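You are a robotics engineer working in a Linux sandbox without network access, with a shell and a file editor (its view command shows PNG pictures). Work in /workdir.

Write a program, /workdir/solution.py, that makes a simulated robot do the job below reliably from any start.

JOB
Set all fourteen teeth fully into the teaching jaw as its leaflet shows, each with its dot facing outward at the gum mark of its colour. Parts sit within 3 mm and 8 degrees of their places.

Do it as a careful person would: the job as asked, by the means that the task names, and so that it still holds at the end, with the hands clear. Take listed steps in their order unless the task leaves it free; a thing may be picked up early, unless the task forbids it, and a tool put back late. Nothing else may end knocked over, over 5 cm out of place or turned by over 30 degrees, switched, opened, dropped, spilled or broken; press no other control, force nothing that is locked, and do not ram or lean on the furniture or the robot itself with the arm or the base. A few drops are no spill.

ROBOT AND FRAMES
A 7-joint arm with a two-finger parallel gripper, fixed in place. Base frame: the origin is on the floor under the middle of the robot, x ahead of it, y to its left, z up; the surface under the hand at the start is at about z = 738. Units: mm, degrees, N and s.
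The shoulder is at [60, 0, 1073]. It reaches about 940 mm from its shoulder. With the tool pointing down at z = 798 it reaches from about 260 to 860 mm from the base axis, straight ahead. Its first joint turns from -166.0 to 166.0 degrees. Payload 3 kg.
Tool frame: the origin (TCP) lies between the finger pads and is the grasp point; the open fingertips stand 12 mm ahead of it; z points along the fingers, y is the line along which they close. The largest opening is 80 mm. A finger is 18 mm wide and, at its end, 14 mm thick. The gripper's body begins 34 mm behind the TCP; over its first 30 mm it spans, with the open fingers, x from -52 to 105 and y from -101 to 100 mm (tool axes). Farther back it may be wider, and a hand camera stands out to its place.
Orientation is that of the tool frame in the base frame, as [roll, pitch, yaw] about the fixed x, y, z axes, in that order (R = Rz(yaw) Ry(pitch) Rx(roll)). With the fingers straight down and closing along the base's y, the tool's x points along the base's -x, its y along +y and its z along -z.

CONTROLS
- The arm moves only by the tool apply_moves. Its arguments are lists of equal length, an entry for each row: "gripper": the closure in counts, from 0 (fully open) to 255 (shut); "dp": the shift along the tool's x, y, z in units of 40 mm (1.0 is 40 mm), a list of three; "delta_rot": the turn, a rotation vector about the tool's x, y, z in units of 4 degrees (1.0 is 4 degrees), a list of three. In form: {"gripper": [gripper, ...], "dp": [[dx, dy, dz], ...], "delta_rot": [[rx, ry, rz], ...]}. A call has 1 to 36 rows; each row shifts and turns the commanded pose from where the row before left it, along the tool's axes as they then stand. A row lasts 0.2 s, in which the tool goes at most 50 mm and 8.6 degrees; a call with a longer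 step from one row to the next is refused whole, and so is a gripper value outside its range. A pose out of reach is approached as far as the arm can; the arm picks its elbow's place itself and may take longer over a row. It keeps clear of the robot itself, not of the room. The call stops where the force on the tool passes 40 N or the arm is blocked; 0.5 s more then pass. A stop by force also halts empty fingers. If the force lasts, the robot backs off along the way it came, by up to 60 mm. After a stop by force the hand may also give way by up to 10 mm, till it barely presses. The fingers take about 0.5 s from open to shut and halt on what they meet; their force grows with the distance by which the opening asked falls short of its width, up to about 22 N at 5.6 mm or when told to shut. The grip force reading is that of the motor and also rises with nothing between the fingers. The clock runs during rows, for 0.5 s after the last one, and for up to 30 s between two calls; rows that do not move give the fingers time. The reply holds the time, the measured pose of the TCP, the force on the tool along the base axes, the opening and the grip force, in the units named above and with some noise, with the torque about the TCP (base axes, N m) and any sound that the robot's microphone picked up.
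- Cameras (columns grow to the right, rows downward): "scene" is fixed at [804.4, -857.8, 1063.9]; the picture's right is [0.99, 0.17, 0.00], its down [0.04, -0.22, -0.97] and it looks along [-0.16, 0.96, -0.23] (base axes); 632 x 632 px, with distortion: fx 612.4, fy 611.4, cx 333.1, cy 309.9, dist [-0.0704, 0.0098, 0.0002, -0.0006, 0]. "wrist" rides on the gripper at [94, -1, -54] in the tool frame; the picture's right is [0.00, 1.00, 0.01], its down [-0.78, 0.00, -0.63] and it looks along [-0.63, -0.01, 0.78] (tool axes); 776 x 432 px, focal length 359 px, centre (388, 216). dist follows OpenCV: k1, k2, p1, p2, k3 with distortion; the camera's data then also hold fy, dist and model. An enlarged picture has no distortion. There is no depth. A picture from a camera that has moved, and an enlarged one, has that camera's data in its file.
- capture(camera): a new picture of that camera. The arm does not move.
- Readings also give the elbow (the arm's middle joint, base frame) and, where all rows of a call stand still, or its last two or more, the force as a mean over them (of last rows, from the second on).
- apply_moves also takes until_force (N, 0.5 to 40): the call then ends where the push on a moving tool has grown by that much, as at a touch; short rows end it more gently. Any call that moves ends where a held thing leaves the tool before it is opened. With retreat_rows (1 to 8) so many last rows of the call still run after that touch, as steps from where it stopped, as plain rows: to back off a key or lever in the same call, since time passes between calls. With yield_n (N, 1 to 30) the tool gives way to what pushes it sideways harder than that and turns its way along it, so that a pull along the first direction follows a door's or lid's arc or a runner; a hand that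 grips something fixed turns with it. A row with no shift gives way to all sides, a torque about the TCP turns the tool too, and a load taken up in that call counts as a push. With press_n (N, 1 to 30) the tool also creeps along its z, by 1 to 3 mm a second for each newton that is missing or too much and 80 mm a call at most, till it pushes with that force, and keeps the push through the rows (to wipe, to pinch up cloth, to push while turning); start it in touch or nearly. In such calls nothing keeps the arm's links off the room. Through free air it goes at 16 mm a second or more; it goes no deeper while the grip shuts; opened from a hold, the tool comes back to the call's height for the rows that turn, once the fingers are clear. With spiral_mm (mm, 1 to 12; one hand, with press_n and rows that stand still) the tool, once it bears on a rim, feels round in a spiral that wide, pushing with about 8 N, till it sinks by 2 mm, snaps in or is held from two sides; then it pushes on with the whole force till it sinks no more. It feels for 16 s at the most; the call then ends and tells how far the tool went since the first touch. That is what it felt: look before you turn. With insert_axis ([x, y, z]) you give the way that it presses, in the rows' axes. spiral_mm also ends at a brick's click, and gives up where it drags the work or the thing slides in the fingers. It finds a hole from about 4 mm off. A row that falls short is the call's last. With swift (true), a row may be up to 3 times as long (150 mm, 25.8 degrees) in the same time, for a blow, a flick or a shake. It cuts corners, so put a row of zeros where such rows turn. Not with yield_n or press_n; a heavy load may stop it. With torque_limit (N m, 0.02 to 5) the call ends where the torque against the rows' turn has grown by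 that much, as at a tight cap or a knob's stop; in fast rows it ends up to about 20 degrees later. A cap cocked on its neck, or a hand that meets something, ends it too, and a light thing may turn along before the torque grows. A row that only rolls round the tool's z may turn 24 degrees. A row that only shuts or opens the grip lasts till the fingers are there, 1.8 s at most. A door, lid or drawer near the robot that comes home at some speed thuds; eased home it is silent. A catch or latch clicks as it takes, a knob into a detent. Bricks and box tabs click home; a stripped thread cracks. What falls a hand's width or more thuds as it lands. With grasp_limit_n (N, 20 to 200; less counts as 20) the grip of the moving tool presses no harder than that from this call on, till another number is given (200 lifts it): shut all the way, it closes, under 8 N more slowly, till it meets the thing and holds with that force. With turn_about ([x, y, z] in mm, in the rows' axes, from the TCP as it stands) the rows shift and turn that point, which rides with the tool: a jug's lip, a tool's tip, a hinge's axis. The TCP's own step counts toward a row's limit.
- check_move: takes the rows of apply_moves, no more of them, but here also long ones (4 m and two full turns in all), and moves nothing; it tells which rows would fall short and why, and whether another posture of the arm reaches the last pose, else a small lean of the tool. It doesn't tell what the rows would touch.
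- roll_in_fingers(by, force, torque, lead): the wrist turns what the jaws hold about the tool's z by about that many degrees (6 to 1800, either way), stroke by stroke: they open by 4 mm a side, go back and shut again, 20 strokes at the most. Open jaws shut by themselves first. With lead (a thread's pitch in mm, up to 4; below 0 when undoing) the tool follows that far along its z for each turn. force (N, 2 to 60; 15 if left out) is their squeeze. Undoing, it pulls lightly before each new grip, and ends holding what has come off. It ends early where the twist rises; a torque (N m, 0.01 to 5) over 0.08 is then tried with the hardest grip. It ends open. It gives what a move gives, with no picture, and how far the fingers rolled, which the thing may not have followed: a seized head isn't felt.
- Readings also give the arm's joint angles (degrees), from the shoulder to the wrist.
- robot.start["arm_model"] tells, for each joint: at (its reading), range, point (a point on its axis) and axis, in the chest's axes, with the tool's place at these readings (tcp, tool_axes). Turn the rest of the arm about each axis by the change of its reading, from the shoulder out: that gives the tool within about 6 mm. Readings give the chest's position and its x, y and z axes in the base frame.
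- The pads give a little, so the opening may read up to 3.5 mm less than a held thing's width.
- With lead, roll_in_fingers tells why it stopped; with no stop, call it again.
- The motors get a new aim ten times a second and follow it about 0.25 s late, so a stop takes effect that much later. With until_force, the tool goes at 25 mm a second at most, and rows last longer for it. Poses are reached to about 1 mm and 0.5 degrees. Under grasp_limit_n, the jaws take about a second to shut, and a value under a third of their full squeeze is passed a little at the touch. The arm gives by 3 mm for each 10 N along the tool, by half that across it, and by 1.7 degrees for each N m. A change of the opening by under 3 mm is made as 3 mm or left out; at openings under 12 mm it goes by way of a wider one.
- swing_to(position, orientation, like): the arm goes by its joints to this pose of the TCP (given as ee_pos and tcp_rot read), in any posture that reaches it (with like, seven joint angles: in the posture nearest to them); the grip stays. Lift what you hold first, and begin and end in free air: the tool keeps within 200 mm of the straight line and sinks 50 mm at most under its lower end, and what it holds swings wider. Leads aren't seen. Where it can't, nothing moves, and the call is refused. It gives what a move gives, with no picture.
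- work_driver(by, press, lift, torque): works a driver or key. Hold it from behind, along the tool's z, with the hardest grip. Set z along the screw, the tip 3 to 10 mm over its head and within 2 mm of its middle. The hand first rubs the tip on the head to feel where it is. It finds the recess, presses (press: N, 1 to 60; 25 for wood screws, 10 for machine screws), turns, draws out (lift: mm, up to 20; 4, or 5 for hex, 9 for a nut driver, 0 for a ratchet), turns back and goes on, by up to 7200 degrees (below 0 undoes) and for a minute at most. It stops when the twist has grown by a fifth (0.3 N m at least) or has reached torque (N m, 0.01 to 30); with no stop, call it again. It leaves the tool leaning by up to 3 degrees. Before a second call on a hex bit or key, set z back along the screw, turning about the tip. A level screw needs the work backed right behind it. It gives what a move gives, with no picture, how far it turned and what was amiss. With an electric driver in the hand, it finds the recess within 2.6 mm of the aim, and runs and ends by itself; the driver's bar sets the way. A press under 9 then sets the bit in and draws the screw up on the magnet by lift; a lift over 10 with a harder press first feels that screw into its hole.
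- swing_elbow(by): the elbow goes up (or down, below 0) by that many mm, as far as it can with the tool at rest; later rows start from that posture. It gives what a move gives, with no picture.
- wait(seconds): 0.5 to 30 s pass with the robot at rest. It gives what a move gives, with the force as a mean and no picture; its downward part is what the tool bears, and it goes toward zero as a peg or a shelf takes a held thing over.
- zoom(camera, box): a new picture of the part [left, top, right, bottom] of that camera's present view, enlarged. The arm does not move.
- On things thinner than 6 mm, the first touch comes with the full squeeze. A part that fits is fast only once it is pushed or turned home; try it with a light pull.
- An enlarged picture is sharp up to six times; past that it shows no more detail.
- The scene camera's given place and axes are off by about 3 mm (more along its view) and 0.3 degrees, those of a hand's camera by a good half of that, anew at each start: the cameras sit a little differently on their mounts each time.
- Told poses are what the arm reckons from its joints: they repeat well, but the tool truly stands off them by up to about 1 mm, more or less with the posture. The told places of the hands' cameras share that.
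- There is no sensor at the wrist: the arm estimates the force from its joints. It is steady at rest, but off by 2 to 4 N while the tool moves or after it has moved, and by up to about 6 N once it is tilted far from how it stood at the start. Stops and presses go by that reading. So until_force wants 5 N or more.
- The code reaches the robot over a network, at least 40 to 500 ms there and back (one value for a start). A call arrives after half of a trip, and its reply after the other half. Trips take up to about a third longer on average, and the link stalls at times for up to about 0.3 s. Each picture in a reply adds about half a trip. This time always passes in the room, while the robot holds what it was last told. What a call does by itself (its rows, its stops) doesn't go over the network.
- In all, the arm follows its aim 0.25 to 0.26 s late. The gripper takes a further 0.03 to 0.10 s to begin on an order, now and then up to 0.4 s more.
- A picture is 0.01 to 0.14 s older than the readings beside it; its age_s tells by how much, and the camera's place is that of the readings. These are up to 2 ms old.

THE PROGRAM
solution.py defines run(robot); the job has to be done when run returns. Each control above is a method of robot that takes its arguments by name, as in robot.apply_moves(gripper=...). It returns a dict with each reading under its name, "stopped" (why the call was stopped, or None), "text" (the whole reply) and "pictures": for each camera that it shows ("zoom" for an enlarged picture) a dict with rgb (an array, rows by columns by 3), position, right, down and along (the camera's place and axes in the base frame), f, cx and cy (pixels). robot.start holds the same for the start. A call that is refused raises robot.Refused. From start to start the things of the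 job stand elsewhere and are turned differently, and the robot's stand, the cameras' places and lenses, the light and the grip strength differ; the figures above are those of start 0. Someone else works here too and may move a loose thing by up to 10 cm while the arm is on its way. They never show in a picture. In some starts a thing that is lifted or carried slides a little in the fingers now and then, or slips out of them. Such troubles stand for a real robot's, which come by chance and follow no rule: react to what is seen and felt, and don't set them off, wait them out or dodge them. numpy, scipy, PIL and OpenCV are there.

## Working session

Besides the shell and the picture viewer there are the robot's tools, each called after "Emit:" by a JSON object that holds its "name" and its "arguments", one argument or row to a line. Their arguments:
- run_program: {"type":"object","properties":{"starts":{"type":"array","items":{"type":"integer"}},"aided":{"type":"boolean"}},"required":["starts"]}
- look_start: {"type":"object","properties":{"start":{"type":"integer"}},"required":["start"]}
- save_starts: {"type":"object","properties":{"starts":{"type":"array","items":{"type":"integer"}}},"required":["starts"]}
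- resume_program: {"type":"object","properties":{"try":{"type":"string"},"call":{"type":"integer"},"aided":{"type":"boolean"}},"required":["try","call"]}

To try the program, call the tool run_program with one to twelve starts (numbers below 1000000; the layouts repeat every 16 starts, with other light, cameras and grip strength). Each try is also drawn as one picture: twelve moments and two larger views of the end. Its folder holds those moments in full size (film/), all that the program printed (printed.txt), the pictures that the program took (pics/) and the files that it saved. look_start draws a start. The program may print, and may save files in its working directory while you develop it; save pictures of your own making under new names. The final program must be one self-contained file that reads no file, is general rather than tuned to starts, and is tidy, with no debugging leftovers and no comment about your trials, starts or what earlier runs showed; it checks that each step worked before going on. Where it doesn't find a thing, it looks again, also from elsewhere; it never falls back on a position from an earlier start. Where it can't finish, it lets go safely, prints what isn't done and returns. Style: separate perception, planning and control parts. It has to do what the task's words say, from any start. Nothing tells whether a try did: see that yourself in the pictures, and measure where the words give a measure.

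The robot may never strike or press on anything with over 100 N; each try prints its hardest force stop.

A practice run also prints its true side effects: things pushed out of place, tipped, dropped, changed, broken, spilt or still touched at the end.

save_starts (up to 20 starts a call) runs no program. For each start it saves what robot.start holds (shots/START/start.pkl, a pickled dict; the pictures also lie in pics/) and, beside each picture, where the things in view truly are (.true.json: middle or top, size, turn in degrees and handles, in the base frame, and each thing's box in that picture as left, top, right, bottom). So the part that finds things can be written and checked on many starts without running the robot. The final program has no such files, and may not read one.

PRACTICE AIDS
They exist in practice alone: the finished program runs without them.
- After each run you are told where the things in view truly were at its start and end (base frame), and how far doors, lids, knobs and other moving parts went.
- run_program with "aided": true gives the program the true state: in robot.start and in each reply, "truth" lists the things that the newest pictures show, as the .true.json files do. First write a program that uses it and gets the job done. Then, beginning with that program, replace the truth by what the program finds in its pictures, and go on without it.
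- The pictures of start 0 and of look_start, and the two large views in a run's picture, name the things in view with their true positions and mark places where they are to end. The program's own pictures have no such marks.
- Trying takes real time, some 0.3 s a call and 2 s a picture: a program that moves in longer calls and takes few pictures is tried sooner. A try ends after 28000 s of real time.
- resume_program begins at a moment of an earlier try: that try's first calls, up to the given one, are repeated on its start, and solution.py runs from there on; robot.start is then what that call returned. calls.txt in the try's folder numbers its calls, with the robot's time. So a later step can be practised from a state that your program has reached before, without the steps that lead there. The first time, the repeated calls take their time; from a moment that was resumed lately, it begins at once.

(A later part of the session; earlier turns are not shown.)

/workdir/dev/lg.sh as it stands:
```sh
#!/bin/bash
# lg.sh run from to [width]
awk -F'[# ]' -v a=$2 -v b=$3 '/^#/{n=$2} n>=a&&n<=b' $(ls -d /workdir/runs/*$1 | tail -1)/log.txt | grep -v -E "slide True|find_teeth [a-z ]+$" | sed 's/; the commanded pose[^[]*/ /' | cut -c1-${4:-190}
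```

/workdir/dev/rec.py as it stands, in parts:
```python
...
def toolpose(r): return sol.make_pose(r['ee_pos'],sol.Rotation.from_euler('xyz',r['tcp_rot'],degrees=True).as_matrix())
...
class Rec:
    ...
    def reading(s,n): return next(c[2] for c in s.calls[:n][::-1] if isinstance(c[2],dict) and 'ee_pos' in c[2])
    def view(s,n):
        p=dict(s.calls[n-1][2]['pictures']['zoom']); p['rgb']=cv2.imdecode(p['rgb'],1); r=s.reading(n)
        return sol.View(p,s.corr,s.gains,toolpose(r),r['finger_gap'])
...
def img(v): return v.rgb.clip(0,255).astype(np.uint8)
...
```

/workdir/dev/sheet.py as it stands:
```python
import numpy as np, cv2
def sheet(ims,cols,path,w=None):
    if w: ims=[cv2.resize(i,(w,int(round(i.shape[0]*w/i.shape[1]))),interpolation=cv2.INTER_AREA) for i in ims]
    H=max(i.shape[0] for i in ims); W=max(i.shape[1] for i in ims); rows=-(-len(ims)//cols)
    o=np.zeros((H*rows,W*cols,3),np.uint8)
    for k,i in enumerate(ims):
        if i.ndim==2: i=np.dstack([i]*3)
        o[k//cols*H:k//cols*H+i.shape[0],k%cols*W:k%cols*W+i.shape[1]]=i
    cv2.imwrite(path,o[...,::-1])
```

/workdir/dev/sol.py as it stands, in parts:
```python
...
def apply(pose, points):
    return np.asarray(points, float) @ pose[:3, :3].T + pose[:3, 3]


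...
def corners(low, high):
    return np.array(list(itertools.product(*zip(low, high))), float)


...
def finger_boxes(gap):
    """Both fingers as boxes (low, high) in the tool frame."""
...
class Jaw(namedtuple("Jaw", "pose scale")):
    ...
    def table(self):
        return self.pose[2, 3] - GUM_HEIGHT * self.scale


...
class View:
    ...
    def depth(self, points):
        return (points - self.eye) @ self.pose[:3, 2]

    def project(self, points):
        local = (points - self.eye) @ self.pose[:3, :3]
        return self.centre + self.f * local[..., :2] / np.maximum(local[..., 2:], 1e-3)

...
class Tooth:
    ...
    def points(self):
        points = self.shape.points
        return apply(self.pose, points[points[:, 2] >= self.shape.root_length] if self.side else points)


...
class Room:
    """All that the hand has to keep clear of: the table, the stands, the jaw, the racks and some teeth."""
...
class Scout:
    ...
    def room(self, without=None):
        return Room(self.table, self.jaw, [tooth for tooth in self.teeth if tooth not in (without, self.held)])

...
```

Emit:
{"name": "run_program", "arguments": {
  "starts": [2000,2002,2003,2004,2006,2008,2009,2010,2011,2012,2014,2015],
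  "aided": true
}}

```text
start 2000: the program ran to its end; ended at 2252 s after 1219 calls; force stops 0; side effects: none; picture: runs/016_start2000/film.png
truly, at the start (base frame, mm): teaching jaw middle [522.0, 150.0, 754.0], turned -134.0 degrees; small incisor tooth middle [289.0, 320.0, 745.0], turned -79.0 degrees; small incisor tooth middle [749.0, 81.0, 761.0], turned -168.0 degrees; large incisor tooth middle [861.0, -25.0, 761.0], turned -11.0 degrees; large incisor tooth middle [259.0, 347.0, 746.0], turned -18.0 degrees; canine tooth middle [391.0, 194.0, 763.0], turned 26.0 degrees; canine tooth middle [651.0, -149.0, 763.0], turned 73.0 degrees; small premolar tooth middle [647.0, 40.0, 760.0], turned -51.0 degrees; small premolar tooth middle [541.0, 323.0, 760.0], turned 29.0 degrees; large premolar tooth middle [296.0, 454.0, 759.0], turned 43.0 degrees; large premolar tooth middle [592.0, -37.0, 759.0], turned 49.0 degrees; large molar tooth middle [295.0, 289.0, 759.0], turned 156.0 degrees; large molar tooth middle [754.0, -275.0, 759.0], turned -87.0 degrees; small molar tooth middle [795.0, -212.0, 758.0], turned -96.0 degrees; small molar tooth middle [425.0, 448.0, 758.0], turned 105.0 degrees; tooth rack middle [754.0, -59.0, 747.0], turned -47.0 degrees
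truly, at the end (base frame, mm): teaching jaw middle [523.0, 151.0, 754.0], turned -134.0 degrees; small incisor tooth middle [470.0, 189.0, 778.0], turned -124.0 degrees; small incisor tooth middle [482.0, 202.0, 778.0], turned -147.0 degrees; large incisor tooth middle [464.0, 172.0, 778.0], turned -99.0 degrees; large incisor tooth middle [499.0, 208.0, 778.0], turned -169.0 degrees; canine tooth middle [464.0, 152.0, 780.0], turned -83.0 degrees; canine tooth middle [519.0, 209.0, 780.0], turned 176.0 degrees; small premolar tooth middle [469.0, 131.0, 777.0], turned -73.0 degrees; small premolar tooth middle [540.0, 206.0, 777.0], turned 164.0 degrees; large premolar tooth middle [561.0, 198.0, 777.0], turned 156.0 degrees; large premolar tooth middle [477.0, 111.0, 777.0], turned -64.0 degrees; large molar tooth middle [491.0, 86.0, 776.0], turned -57.0 degrees; large molar tooth middle [586.0, 186.0, 776.0], turned 149.0 degrees; small molar tooth middle [511.0, 60.0, 775.0], turned -50.0 degrees; small molar tooth middle [613.0, 168.0, 775.0], turned 142.0 degrees; tooth rack middle [403.0, 349.0, 747.0], turned -41.0 degrees
#819 Setback: the fingers met something beside a small premolar.
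#848 Setback: the fingers met something beside a small premolar.
#879 Setback: the fingers met something beside a small premolar.
#910 Setback: the fingers met something beside a small premolar.
#1219 All fourteen teeth are home.
calls 1219 pics 269 real 2464 robot 1841

start 2002: the program ran to its end; ended at 2174 s after 1200 calls; force stops 0; side effects: none; picture: runs/016_start2002/film.png
truly, at the start (base frame, mm): teaching jaw middle [293.0, 471.0, 763.0], turned -6.0 degrees; small incisor tooth middle [64.0, 644.0, 770.0], turned -13.0 degrees; small incisor tooth middle [703.0, 379.0, 770.0], turned 65.0 degrees; large incisor tooth middle [550.0, 587.0, 770.0], turned 136.0 degrees; large incisor tooth middle [-39.0, 452.0, 755.0], turned 7.0 degrees; canine tooth middle [34.0, 382.0, 772.0], turned 149.0 degrees; canine tooth middle [449.0, 451.0, 772.0], turned 164.0 degrees; small premolar tooth middle [545.0, 324.0, 769.0], turned 3.0 degrees; small premolar tooth middle [12.0, 642.0, 769.0], turned 45.0 degrees; large premolar tooth middle [27.0, 432.0, 768.0], turned -153.0 degrees; large premolar tooth middle [425.0, 363.0, 768.0], turned -62.0 degrees; large molar tooth middle [-103.0, 399.0, 767.0], turned -84.0 degrees; large molar tooth middle [601.0, 399.0, 767.0], turned 81.0 degrees; small molar tooth middle [451.0, 562.0, 767.0], turned -166.0 degrees; small molar tooth middle [83.0, 400.0, 767.0], turned 69.0 degrees; tooth rack middle [579.0, 490.0, 755.0], turned -164.0 degrees
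truly, at the end (base frame, mm): teaching jaw middle [293.0, 470.0, 763.0], turned -6.0 degrees; small incisor tooth middle [277.0, 403.0, 788.0], turned -21.0 degrees; small incisor tooth middle [295.0, 401.0, 788.0], turned 7.0 degrees; large incisor tooth middle [261.0, 412.0, 788.0], turned -41.0 degrees; large incisor tooth middle [314.0, 407.0, 788.0], turned 28.0 degrees; canine tooth middle [247.0, 428.0, 790.0], turned -55.0 degrees; canine tooth middle [331.0, 420.0, 790.0], turned 46.0 degrees; small premolar tooth middle [345.0, 437.0, 787.0], turned 55.0 degrees; small premolar tooth middle [236.0, 448.0, 787.0], turned -68.0 degrees; large premolar tooth middle [229.0, 471.0, 786.0], turned -75.0 degrees; large premolar tooth middle [357.0, 457.0, 786.0], turned 63.0 degrees; large molar tooth middle [223.0, 501.0, 786.0], turned -81.0 degrees; large molar tooth middle [369.0, 485.0, 786.0], turned 71.0 degrees; small molar tooth middle [378.0, 518.0, 785.0], turned 77.0 degrees; small molar tooth middle [220.0, 535.0, 785.0], turned -89.0 degrees; tooth rack middle [25.0, 535.0, 755.0], turned -7.0 degrees
#259 Setback: the fingers met something beside a large incisor.
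#454 Setback: a canine is not where it was.
#745 Setback: the fingers met something beside a large premolar.
#861 Setback: the fingers met something beside a large premolar.
#890 Setback: the fingers met something beside a large premolar.
#921 Setback: the fingers met something beside a large premolar.
#1096 Setback: a small molar is not where it was.
#1200 All fourteen teeth are home.
calls 1200 pics 277 real 2486 robot 1834

start 2003: the program ran to its end; ended at 2156 s after 1363 calls; force stops 0; side effects: none; picture: runs/016_start2003/film.png
truly, at the start (base frame, mm): teaching jaw middle [475.0, 362.0, 751.0], turned -37.0 degrees; small incisor tooth middle [314.0, 648.0, 758.0], turned 28.0 degrees; small incisor tooth middle [324.0, 530.0, 765.0], turned -40.0 degrees; large incisor tooth middle [570.0, 232.0, 765.0], turned -7.0 degrees; large incisor tooth middle [702.0, 145.0, 765.0], turned -86.0 degrees; canine tooth middle [309.0, 452.0, 767.0], turned -64.0 degrees; canine tooth middle [689.0, 307.0, 761.0], turned 16.0 degrees; small premolar tooth middle [608.0, 58.0, 757.0], turned -56.0 degrees; small premolar tooth middle [281.0, 592.0, 764.0], turned 4.0 degrees; large premolar tooth middle [313.0, 399.0, 743.0], turned -107.0 degrees; large premolar tooth middle [822.0, 41.0, 757.0], turned -45.0 degrees; large molar tooth middle [231.0, 400.0, 756.0], turned 104.0 degrees; large molar tooth middle [826.0, 114.0, 756.0], turned 57.0 degrees; small molar tooth middle [703.0, 56.0, 761.0], turned -147.0 degrees; small molar tooth middle [122.0, 534.0, 755.0], turned -167.0 degrees
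truly, at the end (base frame, mm): teaching jaw middle [475.0, 362.0, 751.0], turned -37.0 degrees; small incisor tooth middle [422.0, 309.0, 778.0], turned -49.0 degrees; small incisor tooth middle [268.0, 532.0, 751.0], turned -54.0 degrees; large incisor tooth middle [458.0, 293.0, 778.0], turned -3.0 degrees; large incisor tooth middle [412.0, 327.0, 778.0], turned -72.0 degrees; canine tooth middle [408.0, 350.0, 781.0], turned -89.0 degrees; canine tooth middle [481.0, 295.0, 781.0], turned 13.0 degrees; small premolar tooth middle [658.0, 256.0, 748.0], turned 115.0 degrees; small premolar tooth middle [409.0, 375.0, 777.0], turned -101.0 degrees; large premolar tooth middle [440.0, 622.0, 746.0], turned -110.0 degrees; large premolar tooth middle [527.0, 316.0, 776.0], turned 31.0 degrees; large molar tooth middle [231.0, 400.0, 756.0], turned 104.0 degrees; large molar tooth middle [826.0, 114.0, 756.0], turned 57.0 degrees; small molar tooth middle [703.0, 54.0, 761.0], turned -147.0 degrees; small molar tooth middle [122.0, 534.0, 755.0], turned -167.0 degrees; tooth rack middle [264.0, 535.0, 742.0], turned -57.0 degrees
#291 Setback: a small incisor is not where it was.
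#562 Setback: the fingers met something beside a small premolar.
#599 Setback: the fingers met something beside a small premolar.
#635 Setback: the fingers met something beside a small premolar.
#669 Setback: the fingers met something beside a small premolar.
#702 Setback: the fingers met something beside a small premolar.
#736 Setback: the fingers met something beside a small premolar.
#765 Setback: the fingers met something beside a small premolar.
#799 Setback: the fingers met something beside a small premolar.
#832 Setback: the fingers met something beside a small premolar.
#867 Setback: the fingers met something beside a small premolar.
#900 Setback: the fingers met something beside a small premolar.
#933 Setback: the fingers met something beside a small premolar.
#966 Setback: the fingers met something beside a small premolar.
#1000 Setback: the fingers met something beside a small premolar.
#1033 Setback: the fingers met something beside a small premolar.
#1067 Setback: the fingers met something beside a small premolar.
#1100 Setback: the fingers met something beside a small premolar.
#1291 Setback: there is no way to take the large premolar.
#1316 Setback: there is no way to take the large premolar.
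#1337 Setback: there is no way to take the large premolar.
#1363 Not done; not in the jaw: small incisor, small premolar, large premolar, large molar, larg
calls 1363 pics 345 real 2396 robot 1650

start 2004: the program ran to its end; ended at 2870 s after 1712 calls; force stops 1, the hardest at 40 N; side effects: none; picture: runs/016_start2004/film.png
truly, at the start (base frame, mm): teaching jaw middle [526.0, 317.0, 765.0], turned -32.0 degrees; small incisor tooth middle [199.0, 590.0, 773.0], turned 179.0 degrees; small incisor tooth middle [235.0, 555.0, 779.0], turned 165.0 degrees; large incisor tooth middle [224.0, 515.0, 779.0], turned 78.0 degrees; large incisor tooth middle [662.0, 109.0, 779.0], turned -93.0 degrees; canine tooth middle [631.0, 133.0, 781.0], turned 79.0 degrees; canine tooth middle [438.0, 499.0, 781.0], turned -39.0 degrees; small premolar tooth middle [592.0, 105.0, 772.0], turned 6.0 degrees; small premolar tooth middle [240.0, 423.0, 772.0], turned -121.0 degrees; large premolar tooth middle [325.0, 361.0, 771.0], turned 0.0 degrees; large premolar tooth middle [713.0, 254.0, 771.0], turned 3.0 degrees; large molar tooth middle [172.0, 526.0, 770.0], turned -164.0 degrees; large molar tooth middle [687.0, -2.0, 770.0], turned 27.0 degrees; small molar tooth middle [399.0, 521.0, 776.0], turned -140.0 degrees; small molar tooth middle [761.0, 14.0, 776.0], turned -165.0 degrees; tooth rack middle [734.0, 109.0, 757.0], turned 134.0 degrees
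truly, at the end (base frame, mm): teaching jaw middle [526.0, 317.0, 765.0], turned -32.0 degrees; small incisor tooth middle [621.0, 313.0, 790.0], turned -37.0 degrees; small incisor tooth middle [496.0, 251.0, 792.0], turned -20.0 degrees; large incisor tooth middle [468.0, 278.0, 792.0], turned -67.0 degrees; large incisor tooth middle [516.0, 248.0, 792.0], turned 5.0 degrees; canine tooth middle [537.0, 253.0, 794.0], turned 18.0 degrees; canine tooth middle [463.0, 299.0, 794.0], turned -81.0 degrees; small premolar tooth middle [559.0, 262.0, 791.0], turned 29.0 degrees; small premolar tooth middle [462.0, 323.0, 791.0], turned -95.0 degrees; large premolar tooth middle [466.0, 348.0, 790.0], turned -101.0 degrees; large premolar tooth middle [580.0, 276.0, 790.0], turned 37.0 degrees; large molar tooth middle [474.0, 378.0, 789.0], turned -108.0 degrees; large molar tooth middle [657.0, 234.0, 770.0], turned 20.0 degrees; small molar tooth middle [399.0, 521.0, 776.0], turned -140.0 degrees; small molar tooth middle [758.0, 17.0, 768.0], turned -152.0 degrees; tooth rack middle [329.0, 506.0, 757.0], turned 143.0 degrees
#619 Setback: the fingers met something beside a small premolar.
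#648 Setback: the fingers met something beside a small premolar.
#678 Setback: the fingers met something beside a small premolar.
#709 Setback: the fingers met something beside a small premolar.
#737 Setback: the arm stopped in row 3: the force on the tool passed its limit at 40 N (the rea
#767 Setback: the fingers met something beside a small premolar.
#798 Setback: the fingers met something beside a small premolar.
#1098 Setback: the large molar does not go in.
#1157 Setback: the large molar does not go in.
#1214 Setback: the large molar does not go in.
#1273 Setback: the large molar does not go in.
#1330 Setback: the large molar does not go in.
#1387 Setback: the large molar does not go in.
#1446 Setback: the large molar does not go in.
#1503 Setback: the large molar does not go in.
#1562 Setback: the large molar does not go in.
#1619 Setback: the large molar does not go in.
#1678 Setback: the large molar does not go in.
#1712 Not done; not in the jaw: small incisor, large molar, small molar, small molar.
calls 1712 pics 430 real 3227 robot 2417

start 2006: the program ran to its end; ended at 1214 s after 812 calls; force stops 0; side effects: none; picture: runs/016_start2006/film.png
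truly, at the start (base frame, mm): teaching jaw middle [584.0, 356.0, 749.0], turned -44.0 degrees; small incisor tooth middle [515.0, 573.0, 756.0], turned -52.0 degrees; small incisor tooth middle [595.0, 173.0, 756.0], turned -79.0 degrees; large incisor tooth middle [923.0, 65.0, 757.0], turned -59.0 degrees; large incisor tooth middle [453.0, 587.0, 757.0], turned -175.0 degrees; canine tooth middle [230.0, 589.0, 759.0], turned -165.0 degrees; canine tooth middle [580.0, 119.0, 759.0], turned -24.0 degrees; small premolar tooth middle [719.0, 256.0, 762.0], turned 97.0 degrees; small premolar tooth middle [430.0, 469.0, 762.0], turned -175.0 degrees; large premolar tooth middle [393.0, 532.0, 761.0], turned -12.0 degrees; large premolar tooth middle [769.0, 106.0, 761.0], turned -64.0 degrees; large molar tooth middle [364.0, 652.0, 760.0], turned -175.0 degrees; large molar tooth middle [791.0, -3.0, 754.0], turned -51.0 degrees; small molar tooth middle [651.0, 90.0, 753.0], turned 58.0 degrees; small molar tooth middle [402.0, 691.0, 753.0], turned 33.0 degrees; tooth rack middle [386.0, 542.0, 741.0], turned -53.0 degrees
truly, at the end (base frame, mm): teaching jaw middle [584.0, 356.0, 749.0], turned -44.0 degrees; small incisor tooth middle [541.0, 298.0, 775.0], turned -32.0 degrees; large incisor tooth middle [560.0, 291.0, 776.0], turned -6.0 degrees; large incisor tooth middle [520.0, 330.0, 776.0], turned -76.0 degrees; canine tooth middle [519.0, 352.0, 778.0], turned -94.0 degrees; canine tooth middle [583.0, 291.0, 778.0], turned 7.0 degrees; small premolar tooth middle [606.0, 296.0, 775.0], turned 19.0 degrees; small premolar tooth middle [523.0, 376.0, 775.0], turned -105.0 degrees; large premolar tooth middle [531.0, 399.0, 774.0], turned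 -112.0 degrees; large premolar tooth middle [629.0, 305.0, 774.0], turned 25.0 degrees; large molar tooth middle [546.0, 428.0, 773.0], turned -120.0 degrees; large molar tooth middle [657.0, 321.0, 773.0], turned 33.0 degrees; small molar tooth middle [686.0, 342.0, 772.0], turned 39.0 degrees; small molar tooth middle [566.0, 458.0, 772.0], turned -128.0 degrees; tooth rack middle [386.0, 542.0, 741.0], turned -53.0 degrees; tooth rack middle [754.0, 163.0, 741.0], turned -43.0 degrees
#812 Not done; not in the jaw: small incisor.
calls 812 pics 219 real 1574 robot 1306

start 2008: the program ran to its end; ended at 2471 s after 1467 calls; force stops 0; side effects: none; picture: runs/016_start2008/film.png
truly, at the start (base frame, mm): teaching jaw middle [546.0, 258.0, 761.0], turned -36.0 degrees; small incisor tooth middle [378.0, 397.0, 774.0], turned -95.0 degrees; small incisor tooth middle [696.0, 213.0, 768.0], turned 108.0 degrees; large incisor tooth middle [862.0, 70.0, 769.0], turned 166.0 degrees; large incisor tooth middle [308.0, 588.0, 769.0], turned 64.0 degrees; canine tooth middle [232.0, 538.0, 771.0], turned -150.0 degrees; canine tooth middle [829.0, -13.0, 771.0], turned -129.0 degrees; small premolar tooth middle [637.0, 41.0, 768.0], turned 120.0 degrees; small premolar tooth middle [373.0, 335.0, 768.0], turned 140.0 degrees; large premolar tooth middle [508.0, 512.0, 767.0], turned 19.0 degrees; large premolar tooth middle [725.0, 119.0, 773.0], turned 32.0 degrees; large molar tooth middle [441.0, 591.0, 766.0], turned 135.0 degrees; large molar tooth middle [581.0, 85.0, 766.0], turned -163.0 degrees; small molar tooth middle [683.0, -16.0, 765.0], turned -54.0 degrees; small molar tooth middle [508.0, 440.0, 765.0], turned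 137.0 degrees; tooth rack middle [744.0, 89.0, 754.0], turned -54.0 degrees
truly, at the end (base frame, mm): teaching jaw middle [546.0, 258.0, 761.0], turned -36.0 degrees; small incisor tooth middle [499.0, 209.0, 786.0], turned -50.0 degrees; small incisor tooth middle [514.0, 198.0, 786.0], turned -24.0 degrees; large incisor tooth middle [532.0, 195.0, 787.0], turned -3.0 degrees; large incisor tooth middle [490.0, 225.0, 787.0], turned -72.0 degrees; canine tooth middle [487.0, 246.0, 789.0], turned -87.0 degrees; canine tooth middle [553.0, 197.0, 789.0], turned 14.0 degrees; small premolar tooth middle [574.0, 205.0, 785.0], turned 25.0 degrees; small premolar tooth middle [487.0, 268.0, 785.0], turned -98.0 degrees; large premolar tooth middle [594.0, 216.0, 785.0], turned 35.0 degrees; large premolar tooth middle [492.0, 291.0, 785.0], turned -105.0 degrees; large molar tooth middle [502.0, 319.0, 784.0], turned -113.0 degrees; large molar tooth middle [618.0, 234.0, 784.0], turned 39.0 degrees; small molar tooth middle [643.0, 257.0, 783.0], turned 47.0 degrees; small molar tooth middle [517.0, 349.0, 783.0], turned -119.0 degrees; tooth rack middle [744.0, 89.0, 754.0], turned -54.0 degrees
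#215 Setback: a small premolar is not where it was.
#310 Setback: there is no way to take the small incisor.
#333 Setback: there is no way to take the small incisor.
#356 Setback: there is no way to take the small incisor.
#377 Setback: there is no way to take the small incisor.
#404 Setback: there is no way to take the small incisor.
#425 Setback: there is no way to take the small incisor.
#448 Setback: there is no way to take the small incisor.
#471 Setback: there is no way to take the small incisor.
#492 Setback: there is no way to take the small incisor.
#519 Setback: there is no way to take the small incisor.
#542 Setback: there is no way to take the small incisor.
#565 Setback: there is no way to take the small incisor.
#588 Setback: there is no way to take the small incisor.
#1467 All fourteen teeth are home.
calls 1467 pics 357 real 2684 robot 1972

start 2009: the program ran to its end; ended at 2974 s after 1365 calls; force stops 0; side effects: none; picture: runs/016_start2009/film.png
truly, at the start (base frame, mm): teaching jaw middle [554.0, 239.0, 757.0], turned -48.0 degrees; small incisor tooth middle [331.0, 595.0, 764.0], turned 94.0 degrees; small incisor tooth middle [763.0, 97.0, 764.0], turned -78.0 degrees; large incisor tooth middle [666.0, 60.0, 771.0], turned 94.0 degrees; large incisor tooth middle [487.0, 451.0, 765.0], turned 114.0 degrees; canine tooth middle [270.0, 488.0, 773.0], turned -147.0 degrees; canine tooth middle [751.0, 18.0, 773.0], turned -90.0 degrees; small premolar tooth middle [821.0, 72.0, 763.0], turned -23.0 degrees; small premolar tooth middle [427.0, 534.0, 763.0], turned 23.0 degrees; large premolar tooth middle [195.0, 434.0, 762.0], turned -95.0 degrees; large premolar tooth middle [692.0, -124.0, 762.0],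 turned 128.0 degrees; large molar tooth middle [298.0, 306.0, 761.0], turned -101.0 degrees; large molar tooth middle [635.0, -34.0, 761.0], turned -71.0 degrees; small molar tooth middle [745.0, 141.0, 761.0], turned -137.0 degrees; small molar tooth middle [411.0, 368.0, 767.0], turned 144.0 degrees; tooth rack middle [701.0, 7.0, 748.0], turned -56.0 degrees
truly, at the end (base frame, mm): teaching jaw middle [554.0, 239.0, 757.0], turned -48.0 degrees; small incisor tooth middle [493.0, 197.0, 783.0], turned -60.0 degrees; small incisor tooth middle [507.0, 183.0, 783.0], turned -36.0 degrees; large incisor tooth middle [525.0, 175.0, 784.0], turned -14.0 degrees; large incisor tooth middle [577.0, 143.0, 762.0], turned 66.0 degrees; canine tooth middle [488.0, 239.0, 786.0], turned -98.0 degrees; canine tooth middle [548.0, 173.0, 786.0], turned 2.0 degrees; small premolar tooth middle [494.0, 263.0, 783.0], turned -109.0 degrees; small premolar tooth middle [572.0, 176.0, 783.0], turned 14.0 degrees; large premolar tooth middle [504.0, 286.0, 782.0], turned -116.0 degrees; large premolar tooth middle [596.0, 184.0, 782.0], turned 21.0 degrees; large molar tooth middle [520.0, 314.0, 781.0], turned -124.0 degrees; large molar tooth middle [625.0, 198.0, 781.0], turned 29.0 degrees; small molar tooth middle [656.0, 217.0, 780.0], turned 36.0 degrees; small molar tooth middle [543.0, 342.0, 780.0], turned -131.0 degrees; tooth rack middle [367.0, 435.0, 748.0], turned -46.0 degrees
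#635 Setback: there is no way to take the large incisor.
#656 Setback: there is no way to take the large incisor.
#677 Setback: there is no way to take the large incisor.
#698 Setback: there is no way to take the large incisor.
#721 Setback: there is no way to take the large incisor.
#742 Setback: there is no way to take the large incisor.
#763 Setback: there is no way to take the large incisor.
#1184 Setback: there is no way to take the large incisor.
#1205 Setback: there is no way to take the large incisor.
#1226 Setback: there is no way to take the large incisor.
#1247 Setback: there is no way to take the large incisor.
#1268 Setback: there is no way to take the large incisor.
#1289 Setback: there is no way to take the large incisor.
#1310 Setback: there is no way to take the large incisor.
#1331 Setback: there is no way to take the large incisor.
#1352 Setback: there is no way to take the large incisor.
#1365 Not done; not in the jaw: large incisor.
calls 1365 pics 344 real 3229 robot 2237

start 2010: the program ran to its end; ended at 1575 s after 1013 calls; force stops 0; side effects: none; picture: runs/016_start2010/film.png
truly, at the start (base frame, mm): teaching jaw middle [594.0, 179.0, 765.0], turned -53.0 degrees; small incisor tooth middle [415.0, 326.0, 773.0], turned -153.0 degrees; small incisor tooth middle [841.0, 46.0, 773.0], turned -177.0 degrees; large incisor tooth middle [941.0, -65.0, 756.0], turned -115.0 degrees; large incisor tooth middle [490.0, 295.0, 773.0], turned 179.0 degrees; canine tooth middle [321.0, 383.0, 775.0], turned -50.0 degrees; canine tooth middle [827.0, -216.0, 775.0], turned -47.0 degrees; small premolar tooth middle [648.0, -52.0, 772.0], turned -154.0 degrees; small premolar tooth middle [467.0, 382.0, 778.0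], turned 90.0 degrees; large premolar tooth middle [516.0, 417.0, 778.0], turned 65.0 degrees; large premolar tooth middle [626.0, -30.0, 757.0], turned 152.0 degrees; large molar tooth middle [319.0, 310.0, 770.0], turned -16.0 degrees; large molar tooth middle [773.0, -196.0, 770.0], turned -35.0 degrees; small molar tooth middle [730.0, 108.0, 770.0], turned -13.0 degrees; small molar tooth middle [366.0, 435.0, 776.0], turned -134.0 degrees; tooth rack middle [784.0, -25.0, 757.0], turned -39.0 degrees
truly, at the end (base frame, mm): teaching jaw middle [594.0, 179.0, 765.0], turned -53.0 degrees; small incisor tooth middle [529.0, 143.0, 792.0], turned -66.0 degrees; small incisor tooth middle [541.0, 127.0, 792.0], turned -42.0 degrees; large incisor tooth middle [559.0, 117.0, 793.0], turned -19.0 degrees; large incisor tooth middle [525.0, 163.0, 793.0], turned -86.0 degrees; canine tooth middle [527.0, 185.0, 795.0], turned -103.0 degrees; canine tooth middle [582.0, 113.0, 795.0], turned -3.0 degrees; small premolar tooth middle [606.0, 115.0, 791.0], turned 8.0 degrees; small premolar tooth middle [535.0, 208.0, 791.0], turned -115.0 degrees; large premolar tooth middle [631.0, 120.0, 791.0], turned 15.0 degrees; large premolar tooth middle [547.0, 230.0, 791.0], turned -122.0 degrees; large molar tooth middle [566.0, 257.0, 790.0], turned -130.0 degrees; large molar tooth middle [661.0, 131.0, 790.0], turned 22.0 degrees; small molar tooth middle [693.0, 148.0, 789.0], turned 30.0 degrees; small molar tooth middle [591.0, 284.0, 789.0], turned -136.0 degrees; tooth rack middle [794.0, -28.0, 757.0], turned -38.0 degrees
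#433 Setback: a large incisor has been moved.
#1013 All fourteen teeth are home.
calls 1013 pics 233 real 1733 robot 1352

start 2011: the program ran to its end; ended at 1468 s after 864 calls; force stops 0; side effects: none; picture: runs/016_start2011/film.png
truly, at the start (base frame, mm): teaching jaw middle [525.0, 171.0, 762.0], turned -40.0 degrees; small incisor tooth middle [319.0, 308.0, 768.0], turned -43.0 degrees; small incisor tooth middle [365.0, 436.0, 774.0], turned -65.0 degrees; large incisor tooth middle [578.0, -118.0, 769.0], turned 101.0 degrees; large incisor tooth middle [771.0, -119.0, 775.0], turned 49.0 degrees; canine tooth middle [191.0, 334.0, 771.0], turned -172.0 degrees; canine tooth middle [771.0, -144.0, 777.0], turned -171.0 degrees; small premolar tooth middle [496.0, -49.0, 768.0], turned -44.0 degrees; small premolar tooth middle [357.0, 250.0, 768.0], turned -28.0 degrees; large premolar tooth middle [324.0, 371.0, 767.0], turned -79.0 degrees; large premolar tooth middle [776.0, -243.0, 767.0], turned -158.0 degrees; large molar tooth middle [384.0, 486.0, 772.0], turned 142.0 degrees; large molar tooth middle [651.0, 45.0, 766.0], turned 92.0 degrees; small molar tooth middle [739.0, 73.0, 765.0], turned -30.0 degrees; small molar tooth middle [293.0, 505.0, 765.0], turned 32.0 degrees; tooth rack middle [709.0, -71.0, 754.0], turned -50.0 degrees
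truly, at the end (base frame, mm): teaching jaw middle [525.0, 171.0, 762.0], turned -40.0 degrees; small incisor tooth middle [488.0, 114.0, 786.0], turned -29.0 degrees; small incisor tooth middle [474.0, 126.0, 786.0], turned -53.0 degrees; large incisor tooth middle [506.0, 109.0, 787.0], turned -5.0 degrees; large incisor tooth middle [467.0, 143.0, 787.0], turned -76.0 degrees; canine tooth middle [464.0, 164.0, 789.0], turned -92.0 degrees; canine tooth middle [527.0, 110.0, 789.0], turned 10.0 degrees; small premolar tooth middle [549.0, 116.0, 786.0], turned 21.0 degrees; small premolar tooth middle [467.0, 186.0, 786.0], turned -102.0 degrees; large premolar tooth middle [473.0, 208.0, 785.0], turned -109.0 degrees; large premolar tooth middle [570.0, 126.0, 785.0], turned 28.0 degrees; large molar tooth middle [485.0, 236.0, 784.0], turned -117.0 degrees; large molar tooth middle [595.0, 142.0, 784.0], turned 35.0 degrees; small molar tooth middle [621.0, 163.0, 783.0], turned 43.0 degrees; small molar tooth middle [502.0, 264.0, 783.0], turned -124.0 degrees; tooth rack middle [401.0, 397.0, 754.0], turned -47.0 degrees
#864 All fourteen teeth are home.
calls 864 pics 197 real 1512 robot 1248

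start 2012: the program ran to its end; ended at 1939 s after 1206 calls; force stops 0; side effects: none; picture: runs/016_start2012/film.png
truly, at the start (base frame, mm): teaching jaw middle [444.0, 302.0, 748.0], turned -46.0 degrees; small incisor tooth middle [155.0, 407.0, 756.0], turned 67.0 degrees; small incisor tooth middle [802.0, 63.0, 756.0], turned -80.0 degrees; large incisor tooth middle [723.0, 261.0, 756.0], turned 167.0 degrees; large incisor tooth middle [382.0, 518.0, 756.0], turned -138.0 degrees; canine tooth middle [61.0, 476.0, 758.0], turned 108.0 degrees; canine tooth middle [679.0, -32.0, 758.0], turned 77.0 degrees; small premolar tooth middle [619.0, -6.0, 755.0], turned 163.0 degrees; small premolar tooth middle [199.0, 372.0, 755.0], turned 115.0 degrees; large premolar tooth middle [256.0, 646.0, 754.0], turned -121.0 degrees; large premolar tooth middle [540.0, 78.0, 754.0], turned -72.0 degrees; large molar tooth middle [322.0, 603.0, 753.0], turned -35.0 degrees; large molar tooth middle [498.0, 129.0, 753.0], turned -16.0 degrees; small molar tooth middle [675.0, 327.0, 752.0], turned 60.0 degrees; small molar tooth middle [182.0, 601.0, 752.0], turned 137.0 degrees
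truly, at the end (base frame, mm): teaching jaw middle [444.0, 302.0, 748.0], turned -46.0 degrees; small incisor tooth middle [387.0, 259.0, 774.0], turned -56.0 degrees; small incisor tooth middle [400.0, 245.0, 774.0], turned -33.0 degrees; large incisor tooth middle [418.0, 238.0, 775.0], turned -11.0 degrees; large incisor tooth middle [380.0, 277.0, 775.0], turned -81.0 degrees; canine tooth middle [380.0, 300.0, 777.0], turned -97.0 degrees; canine tooth middle [441.0, 237.0, 777.0], turned 5.0 degrees; small premolar tooth middle [385.0, 323.0, 774.0], turned -110.0 degrees; small premolar tooth middle [464.0, 242.0, 774.0], turned 16.0 degrees; large premolar tooth middle [394.0, 346.0, 773.0], turned -117.0 degrees; large premolar tooth middle [487.0, 250.0, 773.0], turned 23.0 degrees; large molar tooth middle [409.0, 373.0, 772.0], turned -123.0 degrees; large molar tooth middle [515.0, 264.0, 772.0], turned 30.0 degrees; small molar tooth middle [544.0, 284.0, 771.0], turned 37.0 degrees; small molar tooth middle [430.0, 402.0, 771.0], turned -129.0 degrees; tooth rack middle [268.0, 499.0, 740.0], turned 137.0 degrees
#579 Setback: the fingers met something beside a large incisor.
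#610 Setback: the fingers met something beside a large incisor.
#639 Setback: the fingers met something beside a large incisor.
#672 Setback: the fingers met something beside a large incisor.
#706 Setback: the fingers met something beside a large incisor.
#740 Setback: the fingers met something beside a large incisor.
#773 Setback: the fingers met something beside a large incisor.
#1128 Setback: a large incisor is not where it was.
#1206 All fourteen teeth are home.
calls 1206 pics 290 real 2100 robot 1602

start 2014: the program ran to its end; ended at 2442 s after 1375 calls; force stops 0; side effects: none; picture: runs/016_start2014/film.png
truly, at the start (base frame, mm): teaching jaw middle [511.0, 285.0, 752.0], turned -50.0 degrees; small incisor tooth middle [286.0, 390.0, 759.0], turned 121.0 degrees; small incisor tooth middle [657.0, -24.0, 759.0], turned 178.0 degrees; large incisor tooth middle [848.0, 75.0, 760.0], turned 106.0 degrees; large incisor tooth middle [346.0, 495.0, 766.0], turned -127.0 degrees; canine tooth middle [469.0, 476.0, 762.0], turned 72.0 degrees; canine tooth middle [585.0, 51.0, 762.0], turned -155.0 degrees; small premolar tooth middle [598.0, 124.0, 765.0], turned 94.0 degrees; small premolar tooth middle [184.0, 471.0, 759.0], turned 173.0 degrees; large premolar tooth middle [382.0, 507.0, 764.0], turned -84.0 degrees; large premolar tooth middle [713.0, 219.0, 758.0], turned 37.0 degrees; large molar tooth middle [340.0, 586.0, 763.0], turned -152.0 degrees; large molar tooth middle [729.0, -118.0, 757.0], turned -136.0 degrees; small molar tooth middle [808.0, -101.0, 756.0], turned 141.0 degrees; small molar tooth middle [211.0, 405.0, 756.0], turned 42.0 degrees
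truly, at the end (base frame, mm): teaching jaw middle [513.0, 285.0, 752.0], turned -50.0 degrees; small incisor tooth middle [451.0, 247.0, 778.0], turned -63.0 degrees; small incisor tooth middle [464.0, 232.0, 778.0], turned -38.0 degrees; large incisor tooth middle [482.0, 223.0, 779.0], turned -16.0 degrees; large incisor tooth middle [446.0, 266.0, 779.0], turned -83.0 degrees; canine tooth middle [504.0, 220.0, 781.0], turned 1.0 degrees; canine tooth middle [448.0, 288.0, 781.0], turned -99.0 degrees; small premolar tooth middle [527.0, 223.0, 778.0], turned 11.0 degrees; small premolar tooth middle [455.0, 311.0, 778.0], turned -113.0 degrees; large premolar tooth middle [465.0, 333.0, 777.0], turned -119.0 degrees; large premolar tooth middle [551.0, 229.0, 777.0], turned 18.0 degrees; large molar tooth middle [482.0, 359.0, 776.0], turned -127.0 degrees; large molar tooth middle [580.0, 242.0, 776.0], turned 26.0 degrees; small molar tooth middle [611.0, 259.0, 775.0], turned 33.0 degrees; small molar tooth middle [506.0, 387.0, 775.0], turned -134.0 degrees; tooth rack middle [333.0, 487.0, 744.0], turned -60.0 degrees
#352 Setback: the fingers met something beside a small incisor.
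#383 Setback: the fingers met something beside a small incisor.
#774 Setback: a canine is not where it was.
#1138 Setback: the fingers met something beside a large molar.
#1169 Setback: the fingers met something beside a large molar.
#1200 Setback: the fingers met something beside a large molar.
#1229 Setback: the fingers met something beside a large molar.
#1375 All fourteen teeth are home.
calls 1375 pics 322 real 2472 robot 1974

start 2015: the program ran to its end; ended at 1803 s after 838 calls; force stops 0; side effects: none; picture: runs/016_start2015/film.png
truly, at the start (base frame, mm): teaching jaw middle [554.0, 229.0, 752.0], turned -44.0 degrees; small incisor tooth middle [433.0, 384.0, 765.0], turned -97.0 degrees; small incisor tooth middle [758.0, -169.0, 759.0], turned 179.0 degrees; large incisor tooth middle [857.0, 30.0, 760.0], turned 60.0 degrees; large incisor tooth middle [291.0, 298.0, 760.0], turned 112.0 degrees; canine tooth middle [395.0, 505.0, 762.0], turned 38.0 degrees; canine tooth middle [805.0, 98.0, 762.0], turned -7.0 degrees; small premolar tooth middle [721.0, 180.0, 758.0], turned -162.0 degrees; small premolar tooth middle [383.0, 175.0, 758.0], turned 9.0 degrees; large premolar tooth middle [466.0, 331.0, 753.0], turned 63.0 degrees; large premolar tooth middle [740.0, -119.0, 758.0], turned 82.0 degrees; large molar tooth middle [437.0, 462.0, 757.0], turned -24.0 degrees; large molar tooth middle [570.0, -7.0, 757.0], turned -102.0 degrees; small molar tooth middle [732.0, -28.0, 762.0], turned 110.0 degrees; small molar tooth middle [282.0, 437.0, 762.0], turned -6.0 degrees; tooth rack middle [349.0, 384.0, 744.0], turned -26.0 degrees
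truly, at the end (base frame, mm): teaching jaw middle [554.0, 229.0, 752.0], turned -44.0 degrees; small incisor tooth middle [499.0, 185.0, 778.0], turned -57.0 degrees; small incisor tooth middle [542.0, 253.0, 756.0], turned 129.0 degrees; large incisor tooth middle [693.0, 138.0, 743.0], turned 21.0 degrees; large incisor tooth middle [492.0, 203.0, 778.0], turned -79.0 degrees; canine tooth middle [395.0, 505.0, 762.0], turned 38.0 degrees; canine tooth middle [824.0, -112.0, 762.0], turned -20.0 degrees; small premolar tooth middle [661.0, -79.0, 758.0], turned -180.0 degrees; small premolar tooth middle [383.0, 175.0, 758.0], turned 9.0 degrees; large premolar tooth middle [509.0, 35.0, 758.0], turned 0.0 degrees; large premolar tooth middle [740.0, -119.0, 758.0], turned 82.0 degrees; large molar tooth middle [437.0, 462.0, 757.0], turned -24.0 degrees; large molar tooth middle [570.0, -7.0, 757.0], turned -102.0 degrees; small molar tooth middle [732.0, -28.0, 762.0], turned 110.0 degrees; small molar tooth middle [282.0, 437.0, 762.0], turned -6.0 degrees; tooth rack middle [716.0, 32.0, 744.0], turned -35.0 degrees
#208 Setback: there is no way to take the small incisor.
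#231 Setback: there is no way to take the small incisor.
#252 Setback: there is no way to take the small incisor.
#273 Setback: there is no way to take the small incisor.
#294 Setback: there is no way to take the small incisor.
#315 Setback: there is no way to take the small incisor.
#336 Setback: there is no way to take the small incisor.
#359 Setback: there is no way to take the small incisor.
#380 Setback: there is no way to take the small incisor.
#401 Setback: there is no way to take the small incisor.
#422 Setback: there is no way to take the small incisor.
#443 Setback: there is no way to take the small incisor.
#466 Setback: there is no way to take the small incisor.
#487 Setback: there is no way to take the small incisor.
#508 Setback: there is no way to take the small incisor.
#531 Setback: there is no way to take the small incisor.
#674 Setback: there is no way to take the large incisor.
#695 Setback: there is no way to take the large incisor.
#716 Setback: there is no way to take the large incisor.
#737 Setback: there is no way to take the large incisor.
#760 Setback: there is no way to take the large incisor.
#785 Setback: there is no way to take the large incisor.
#808 Setback: there is no way to take the large incisor.
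#838 Not done; not in the jaw: small incisor, large incisor, canine, canine, small premolar, sm
calls 838 pics 241 real 2406 robot 1338
```

```bash
cd /workdir && export OMP_NUM_THREADS=1
for c in "2000 812 819" "2002 853 861" "2003 553 562" "2004 611 619" "2004 730 737" "2012 571 579" "2014 1130 1138" "2014 344 352" "2002 251 259" "2002 737 745"; do set -- $c; echo "== $1"; dev/lg.sh 016_start$1 $2 $3 200| grep -E "locate|_plan|slide False|passed its" | tail -3; done
cat > dev/t_multi.py <<'E'
"""t_multi.py RUN:n RUN:n .. -> pics/a.png (last picture at or before call n)"""
import sys; sys.path.insert(0,'/workdir/dev')
from rec import *
ims=[]; last=None
for a in sys.argv[1:]:
    name,n=a.split(':')
    if name!=last: r=Rec(name); last=name
    ims.append(img(r.view(max(p for p in r.pics if p<=int(n)))))
c=min(len(ims),2 if len(ims)<=4 else 3); sheet(ims,c,'/workdir/pics/a.png',min(776,1200//c))
E
python dev/t_multi.py 016_start2000:819 016_start2002:861 016_start2003:562 016_start2004:619 016_start2012:579 016_start2014:1138 016_start2014:352 016_start2002:259 016_start2002:745
```

```text
== 2000
#813 locate n2 s1.26 c0.56 p+0.27 lead 0.21 [570.3 139.9 759.8] t85 y-119 ERR[-0.7 -0.1 -0.2] t84 y-6
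#815 _plan small premolar h37 phi81 pitch+12 w21.7 open+7 -> [656 96] tilt85 toolpitch+12
#819 slide False err [0.6 0.0 13.5] F [-2.0 1.0 3.3]
== 2002
#855 locate n2 s1.14 c0.65 p+0.23 lead 0.12 [279.9 456.3 769.3] t82 y109 ERR[-0.1 0.3 0.3] t84 y-1
#857 _plan large premolar h21 phi65 pitch-12 w25.7 open+19 -> [424 431] tilt85 toolpitch-3
#861 slide False err [-0.2 0.8 5.4] F [-0.3 -0.6 -0.5]
== 2003
#555 locate n2 s1.70 c0.86 p+0.50 lead 0.29 [658.0 258.3 747.9] t84 y115 ERR[-0.0 0.3 -0.1] t84 y+0
#557 _plan small premolar h21 phi81 pitch-25 w25.1 open+14 -> [755 1] tilt0 toolpitch+59
#562 slide False err [-0.3 -0.1 10.0] F [0.9 -1.5 0.2]
== 2004
#613 locate n2 s1.36 c0.74 p+0.39 lead 0.35 [736.4 73.3 764.9] t88 y116 ERR[-0.6 0.3 -0.1] t88 y+1
#615 _plan small premolar h28 phi21 pitch-15 w22.5 open+18 -> [576 66] tilt85 toolpitch-18
#619 slide False err [1.1 -0.4 6.5] F [-1.6 -3.5 1.4]
== 2004
#734 _plan small premolar h28 phi21 pitch+10 w22.5 open+18 -> [824 -18] tilt85 toolpitch+13
#736 apply_moves {} stopped: stopped in row 3: the force on the tool passed its limit at 40 N (the readings are from after the stop) [742.3 75.9 807.9] F [-3.3 -0.2 -0.1] gap 80.0 {'stopped in row 3':
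!! Setback: the arm stopped in row 3: the force on the tool passed its limit at 40 N (the readings are from after the stop) 
== 2012
#573 locate n2 s1.80 c0.88 p+0.59 lead 0.34 [665.5 87.3 748.1] t91 y117 ERR[0.5 0.3 1.1] t91 y+0
#575 _plan large incisor h5 phi7 pitch+5 w14.9 open+40 -> [771 -11] tilt85 toolpitch-1
#579 slide False err [-0.0 0.5 9.6] F [1.0 0.2 1.4]
== 2014
#1132 locate n2 s1.48 c0.74 p+0.37 lead 0.25 [714.5 34.2 755.2] t81 y63 ERR[0.5 0.2 0.2] t82 y-1
#1134 _plan large molar h28 phi79 pitch-5 w33.9 open+22 -> [582 1] tilt85 toolpitch-11
#1138 slide False err [0.4 0.1 6.0] F [-2.0 0.0 1.4]
== 2014
#345 locate n2 s1.56 c0.79 p+0.56 lead 0.13 [410.0 253.4 756.5] t88 y163 ERR[-0.0 0.4 0.5] t88 y+2
#348 _plan small incisor h35 phi70 pitch-25 w18.4 open+14 -> [610 -9] tilt0 toolpitch+63
#352 slide False err [-0.4 -0.6 15.2] F [-0.6 0.4 0.6]
== 2002
#253 locate n2 s1.11 c0.48 p+0.32 lead 0.27 [472.5 403.3 754.5] t85 y141 ERR[0.5 0.3 0.5] t85 y-7
#255 _plan large incisor h32 phi80 pitch-25 w18.8 open+7 -> [693 409] tilt0 toolpitch+60
#259 slide False err [0.8 1.0 10.1] F [-0.2 -0.7 0.0]
== 2002
#739 locate n2 s1.67 c0.87 p+0.46 lead 0.35 [26.4 432.1 768.4] t0 y-153 ERR[-0.6 0.1 0.4] t0 y-0
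#741 _plan large premolar h28 phi90 pitch+0 w25.8 open+14 -> -1 tilt0 toolpitch-0
#745 slide False err [0.1 -0.4 5.8] F [-2.0 1.1 0.8]
```

View /workdir/pics/a.png

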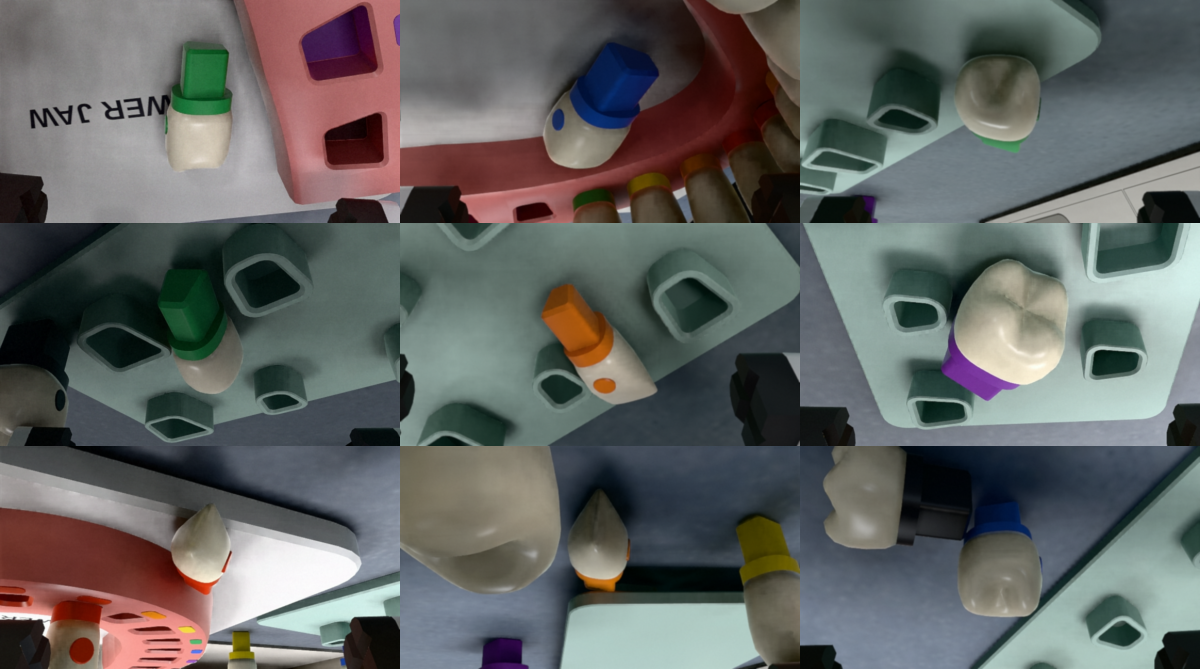

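```bash
cd /workdir && export OMP_NUM_THREADS=1 && cat > dev/t_over.py <<'E'
"""t_over.py RUN:n .. overlay Room model and the fingers of call n"""
import sys; sys.path.insert(0,'/workdir/dev')
from rec import *
from sol import *
ims=[]; last=None
for a in sys.argv[1:]:
    name,n=a.split(':'); n=int(n)
    if name!=last: r=Rec(name); last=name; room=Room(r.table(),r.jaw,[])
    v=r.view(max(p for p in r.pics if p<=n)); im=img(v)
    P=room.points[v.depth(room.points)>20]
    for p in v.project(P):
        if abs(p).max()<3000: cv2.circle(im,(int(p[0]),int(p[1])),2,(0,255,255),-1)
    c=r.reading(n); T=toolpose(c)
    for b in finger_boxes(c['finger_gap'])[:2]:
        q=v.project(apply(T,corners(*b))).astype(np.int32)
        cv2.polylines(im,[q[[1,3,7,5]]],True,(255,255,0),2); cv2.polylines(im,[q[[0,2,6,4]]],True,(255,128,0),1)
    ims.append(im)
c=min(len(ims),2 if len(ims)<=6 else 3); sheet(ims,c,'/workdir/pics/a.png',min(776,1200//c))
E
python dev/t_over.py 016_start2000:819 016_start2002:861 016_start2003:562 016_start2004:619 016_start2012:579 016_start2014:1138
```

```text
(no output)
```

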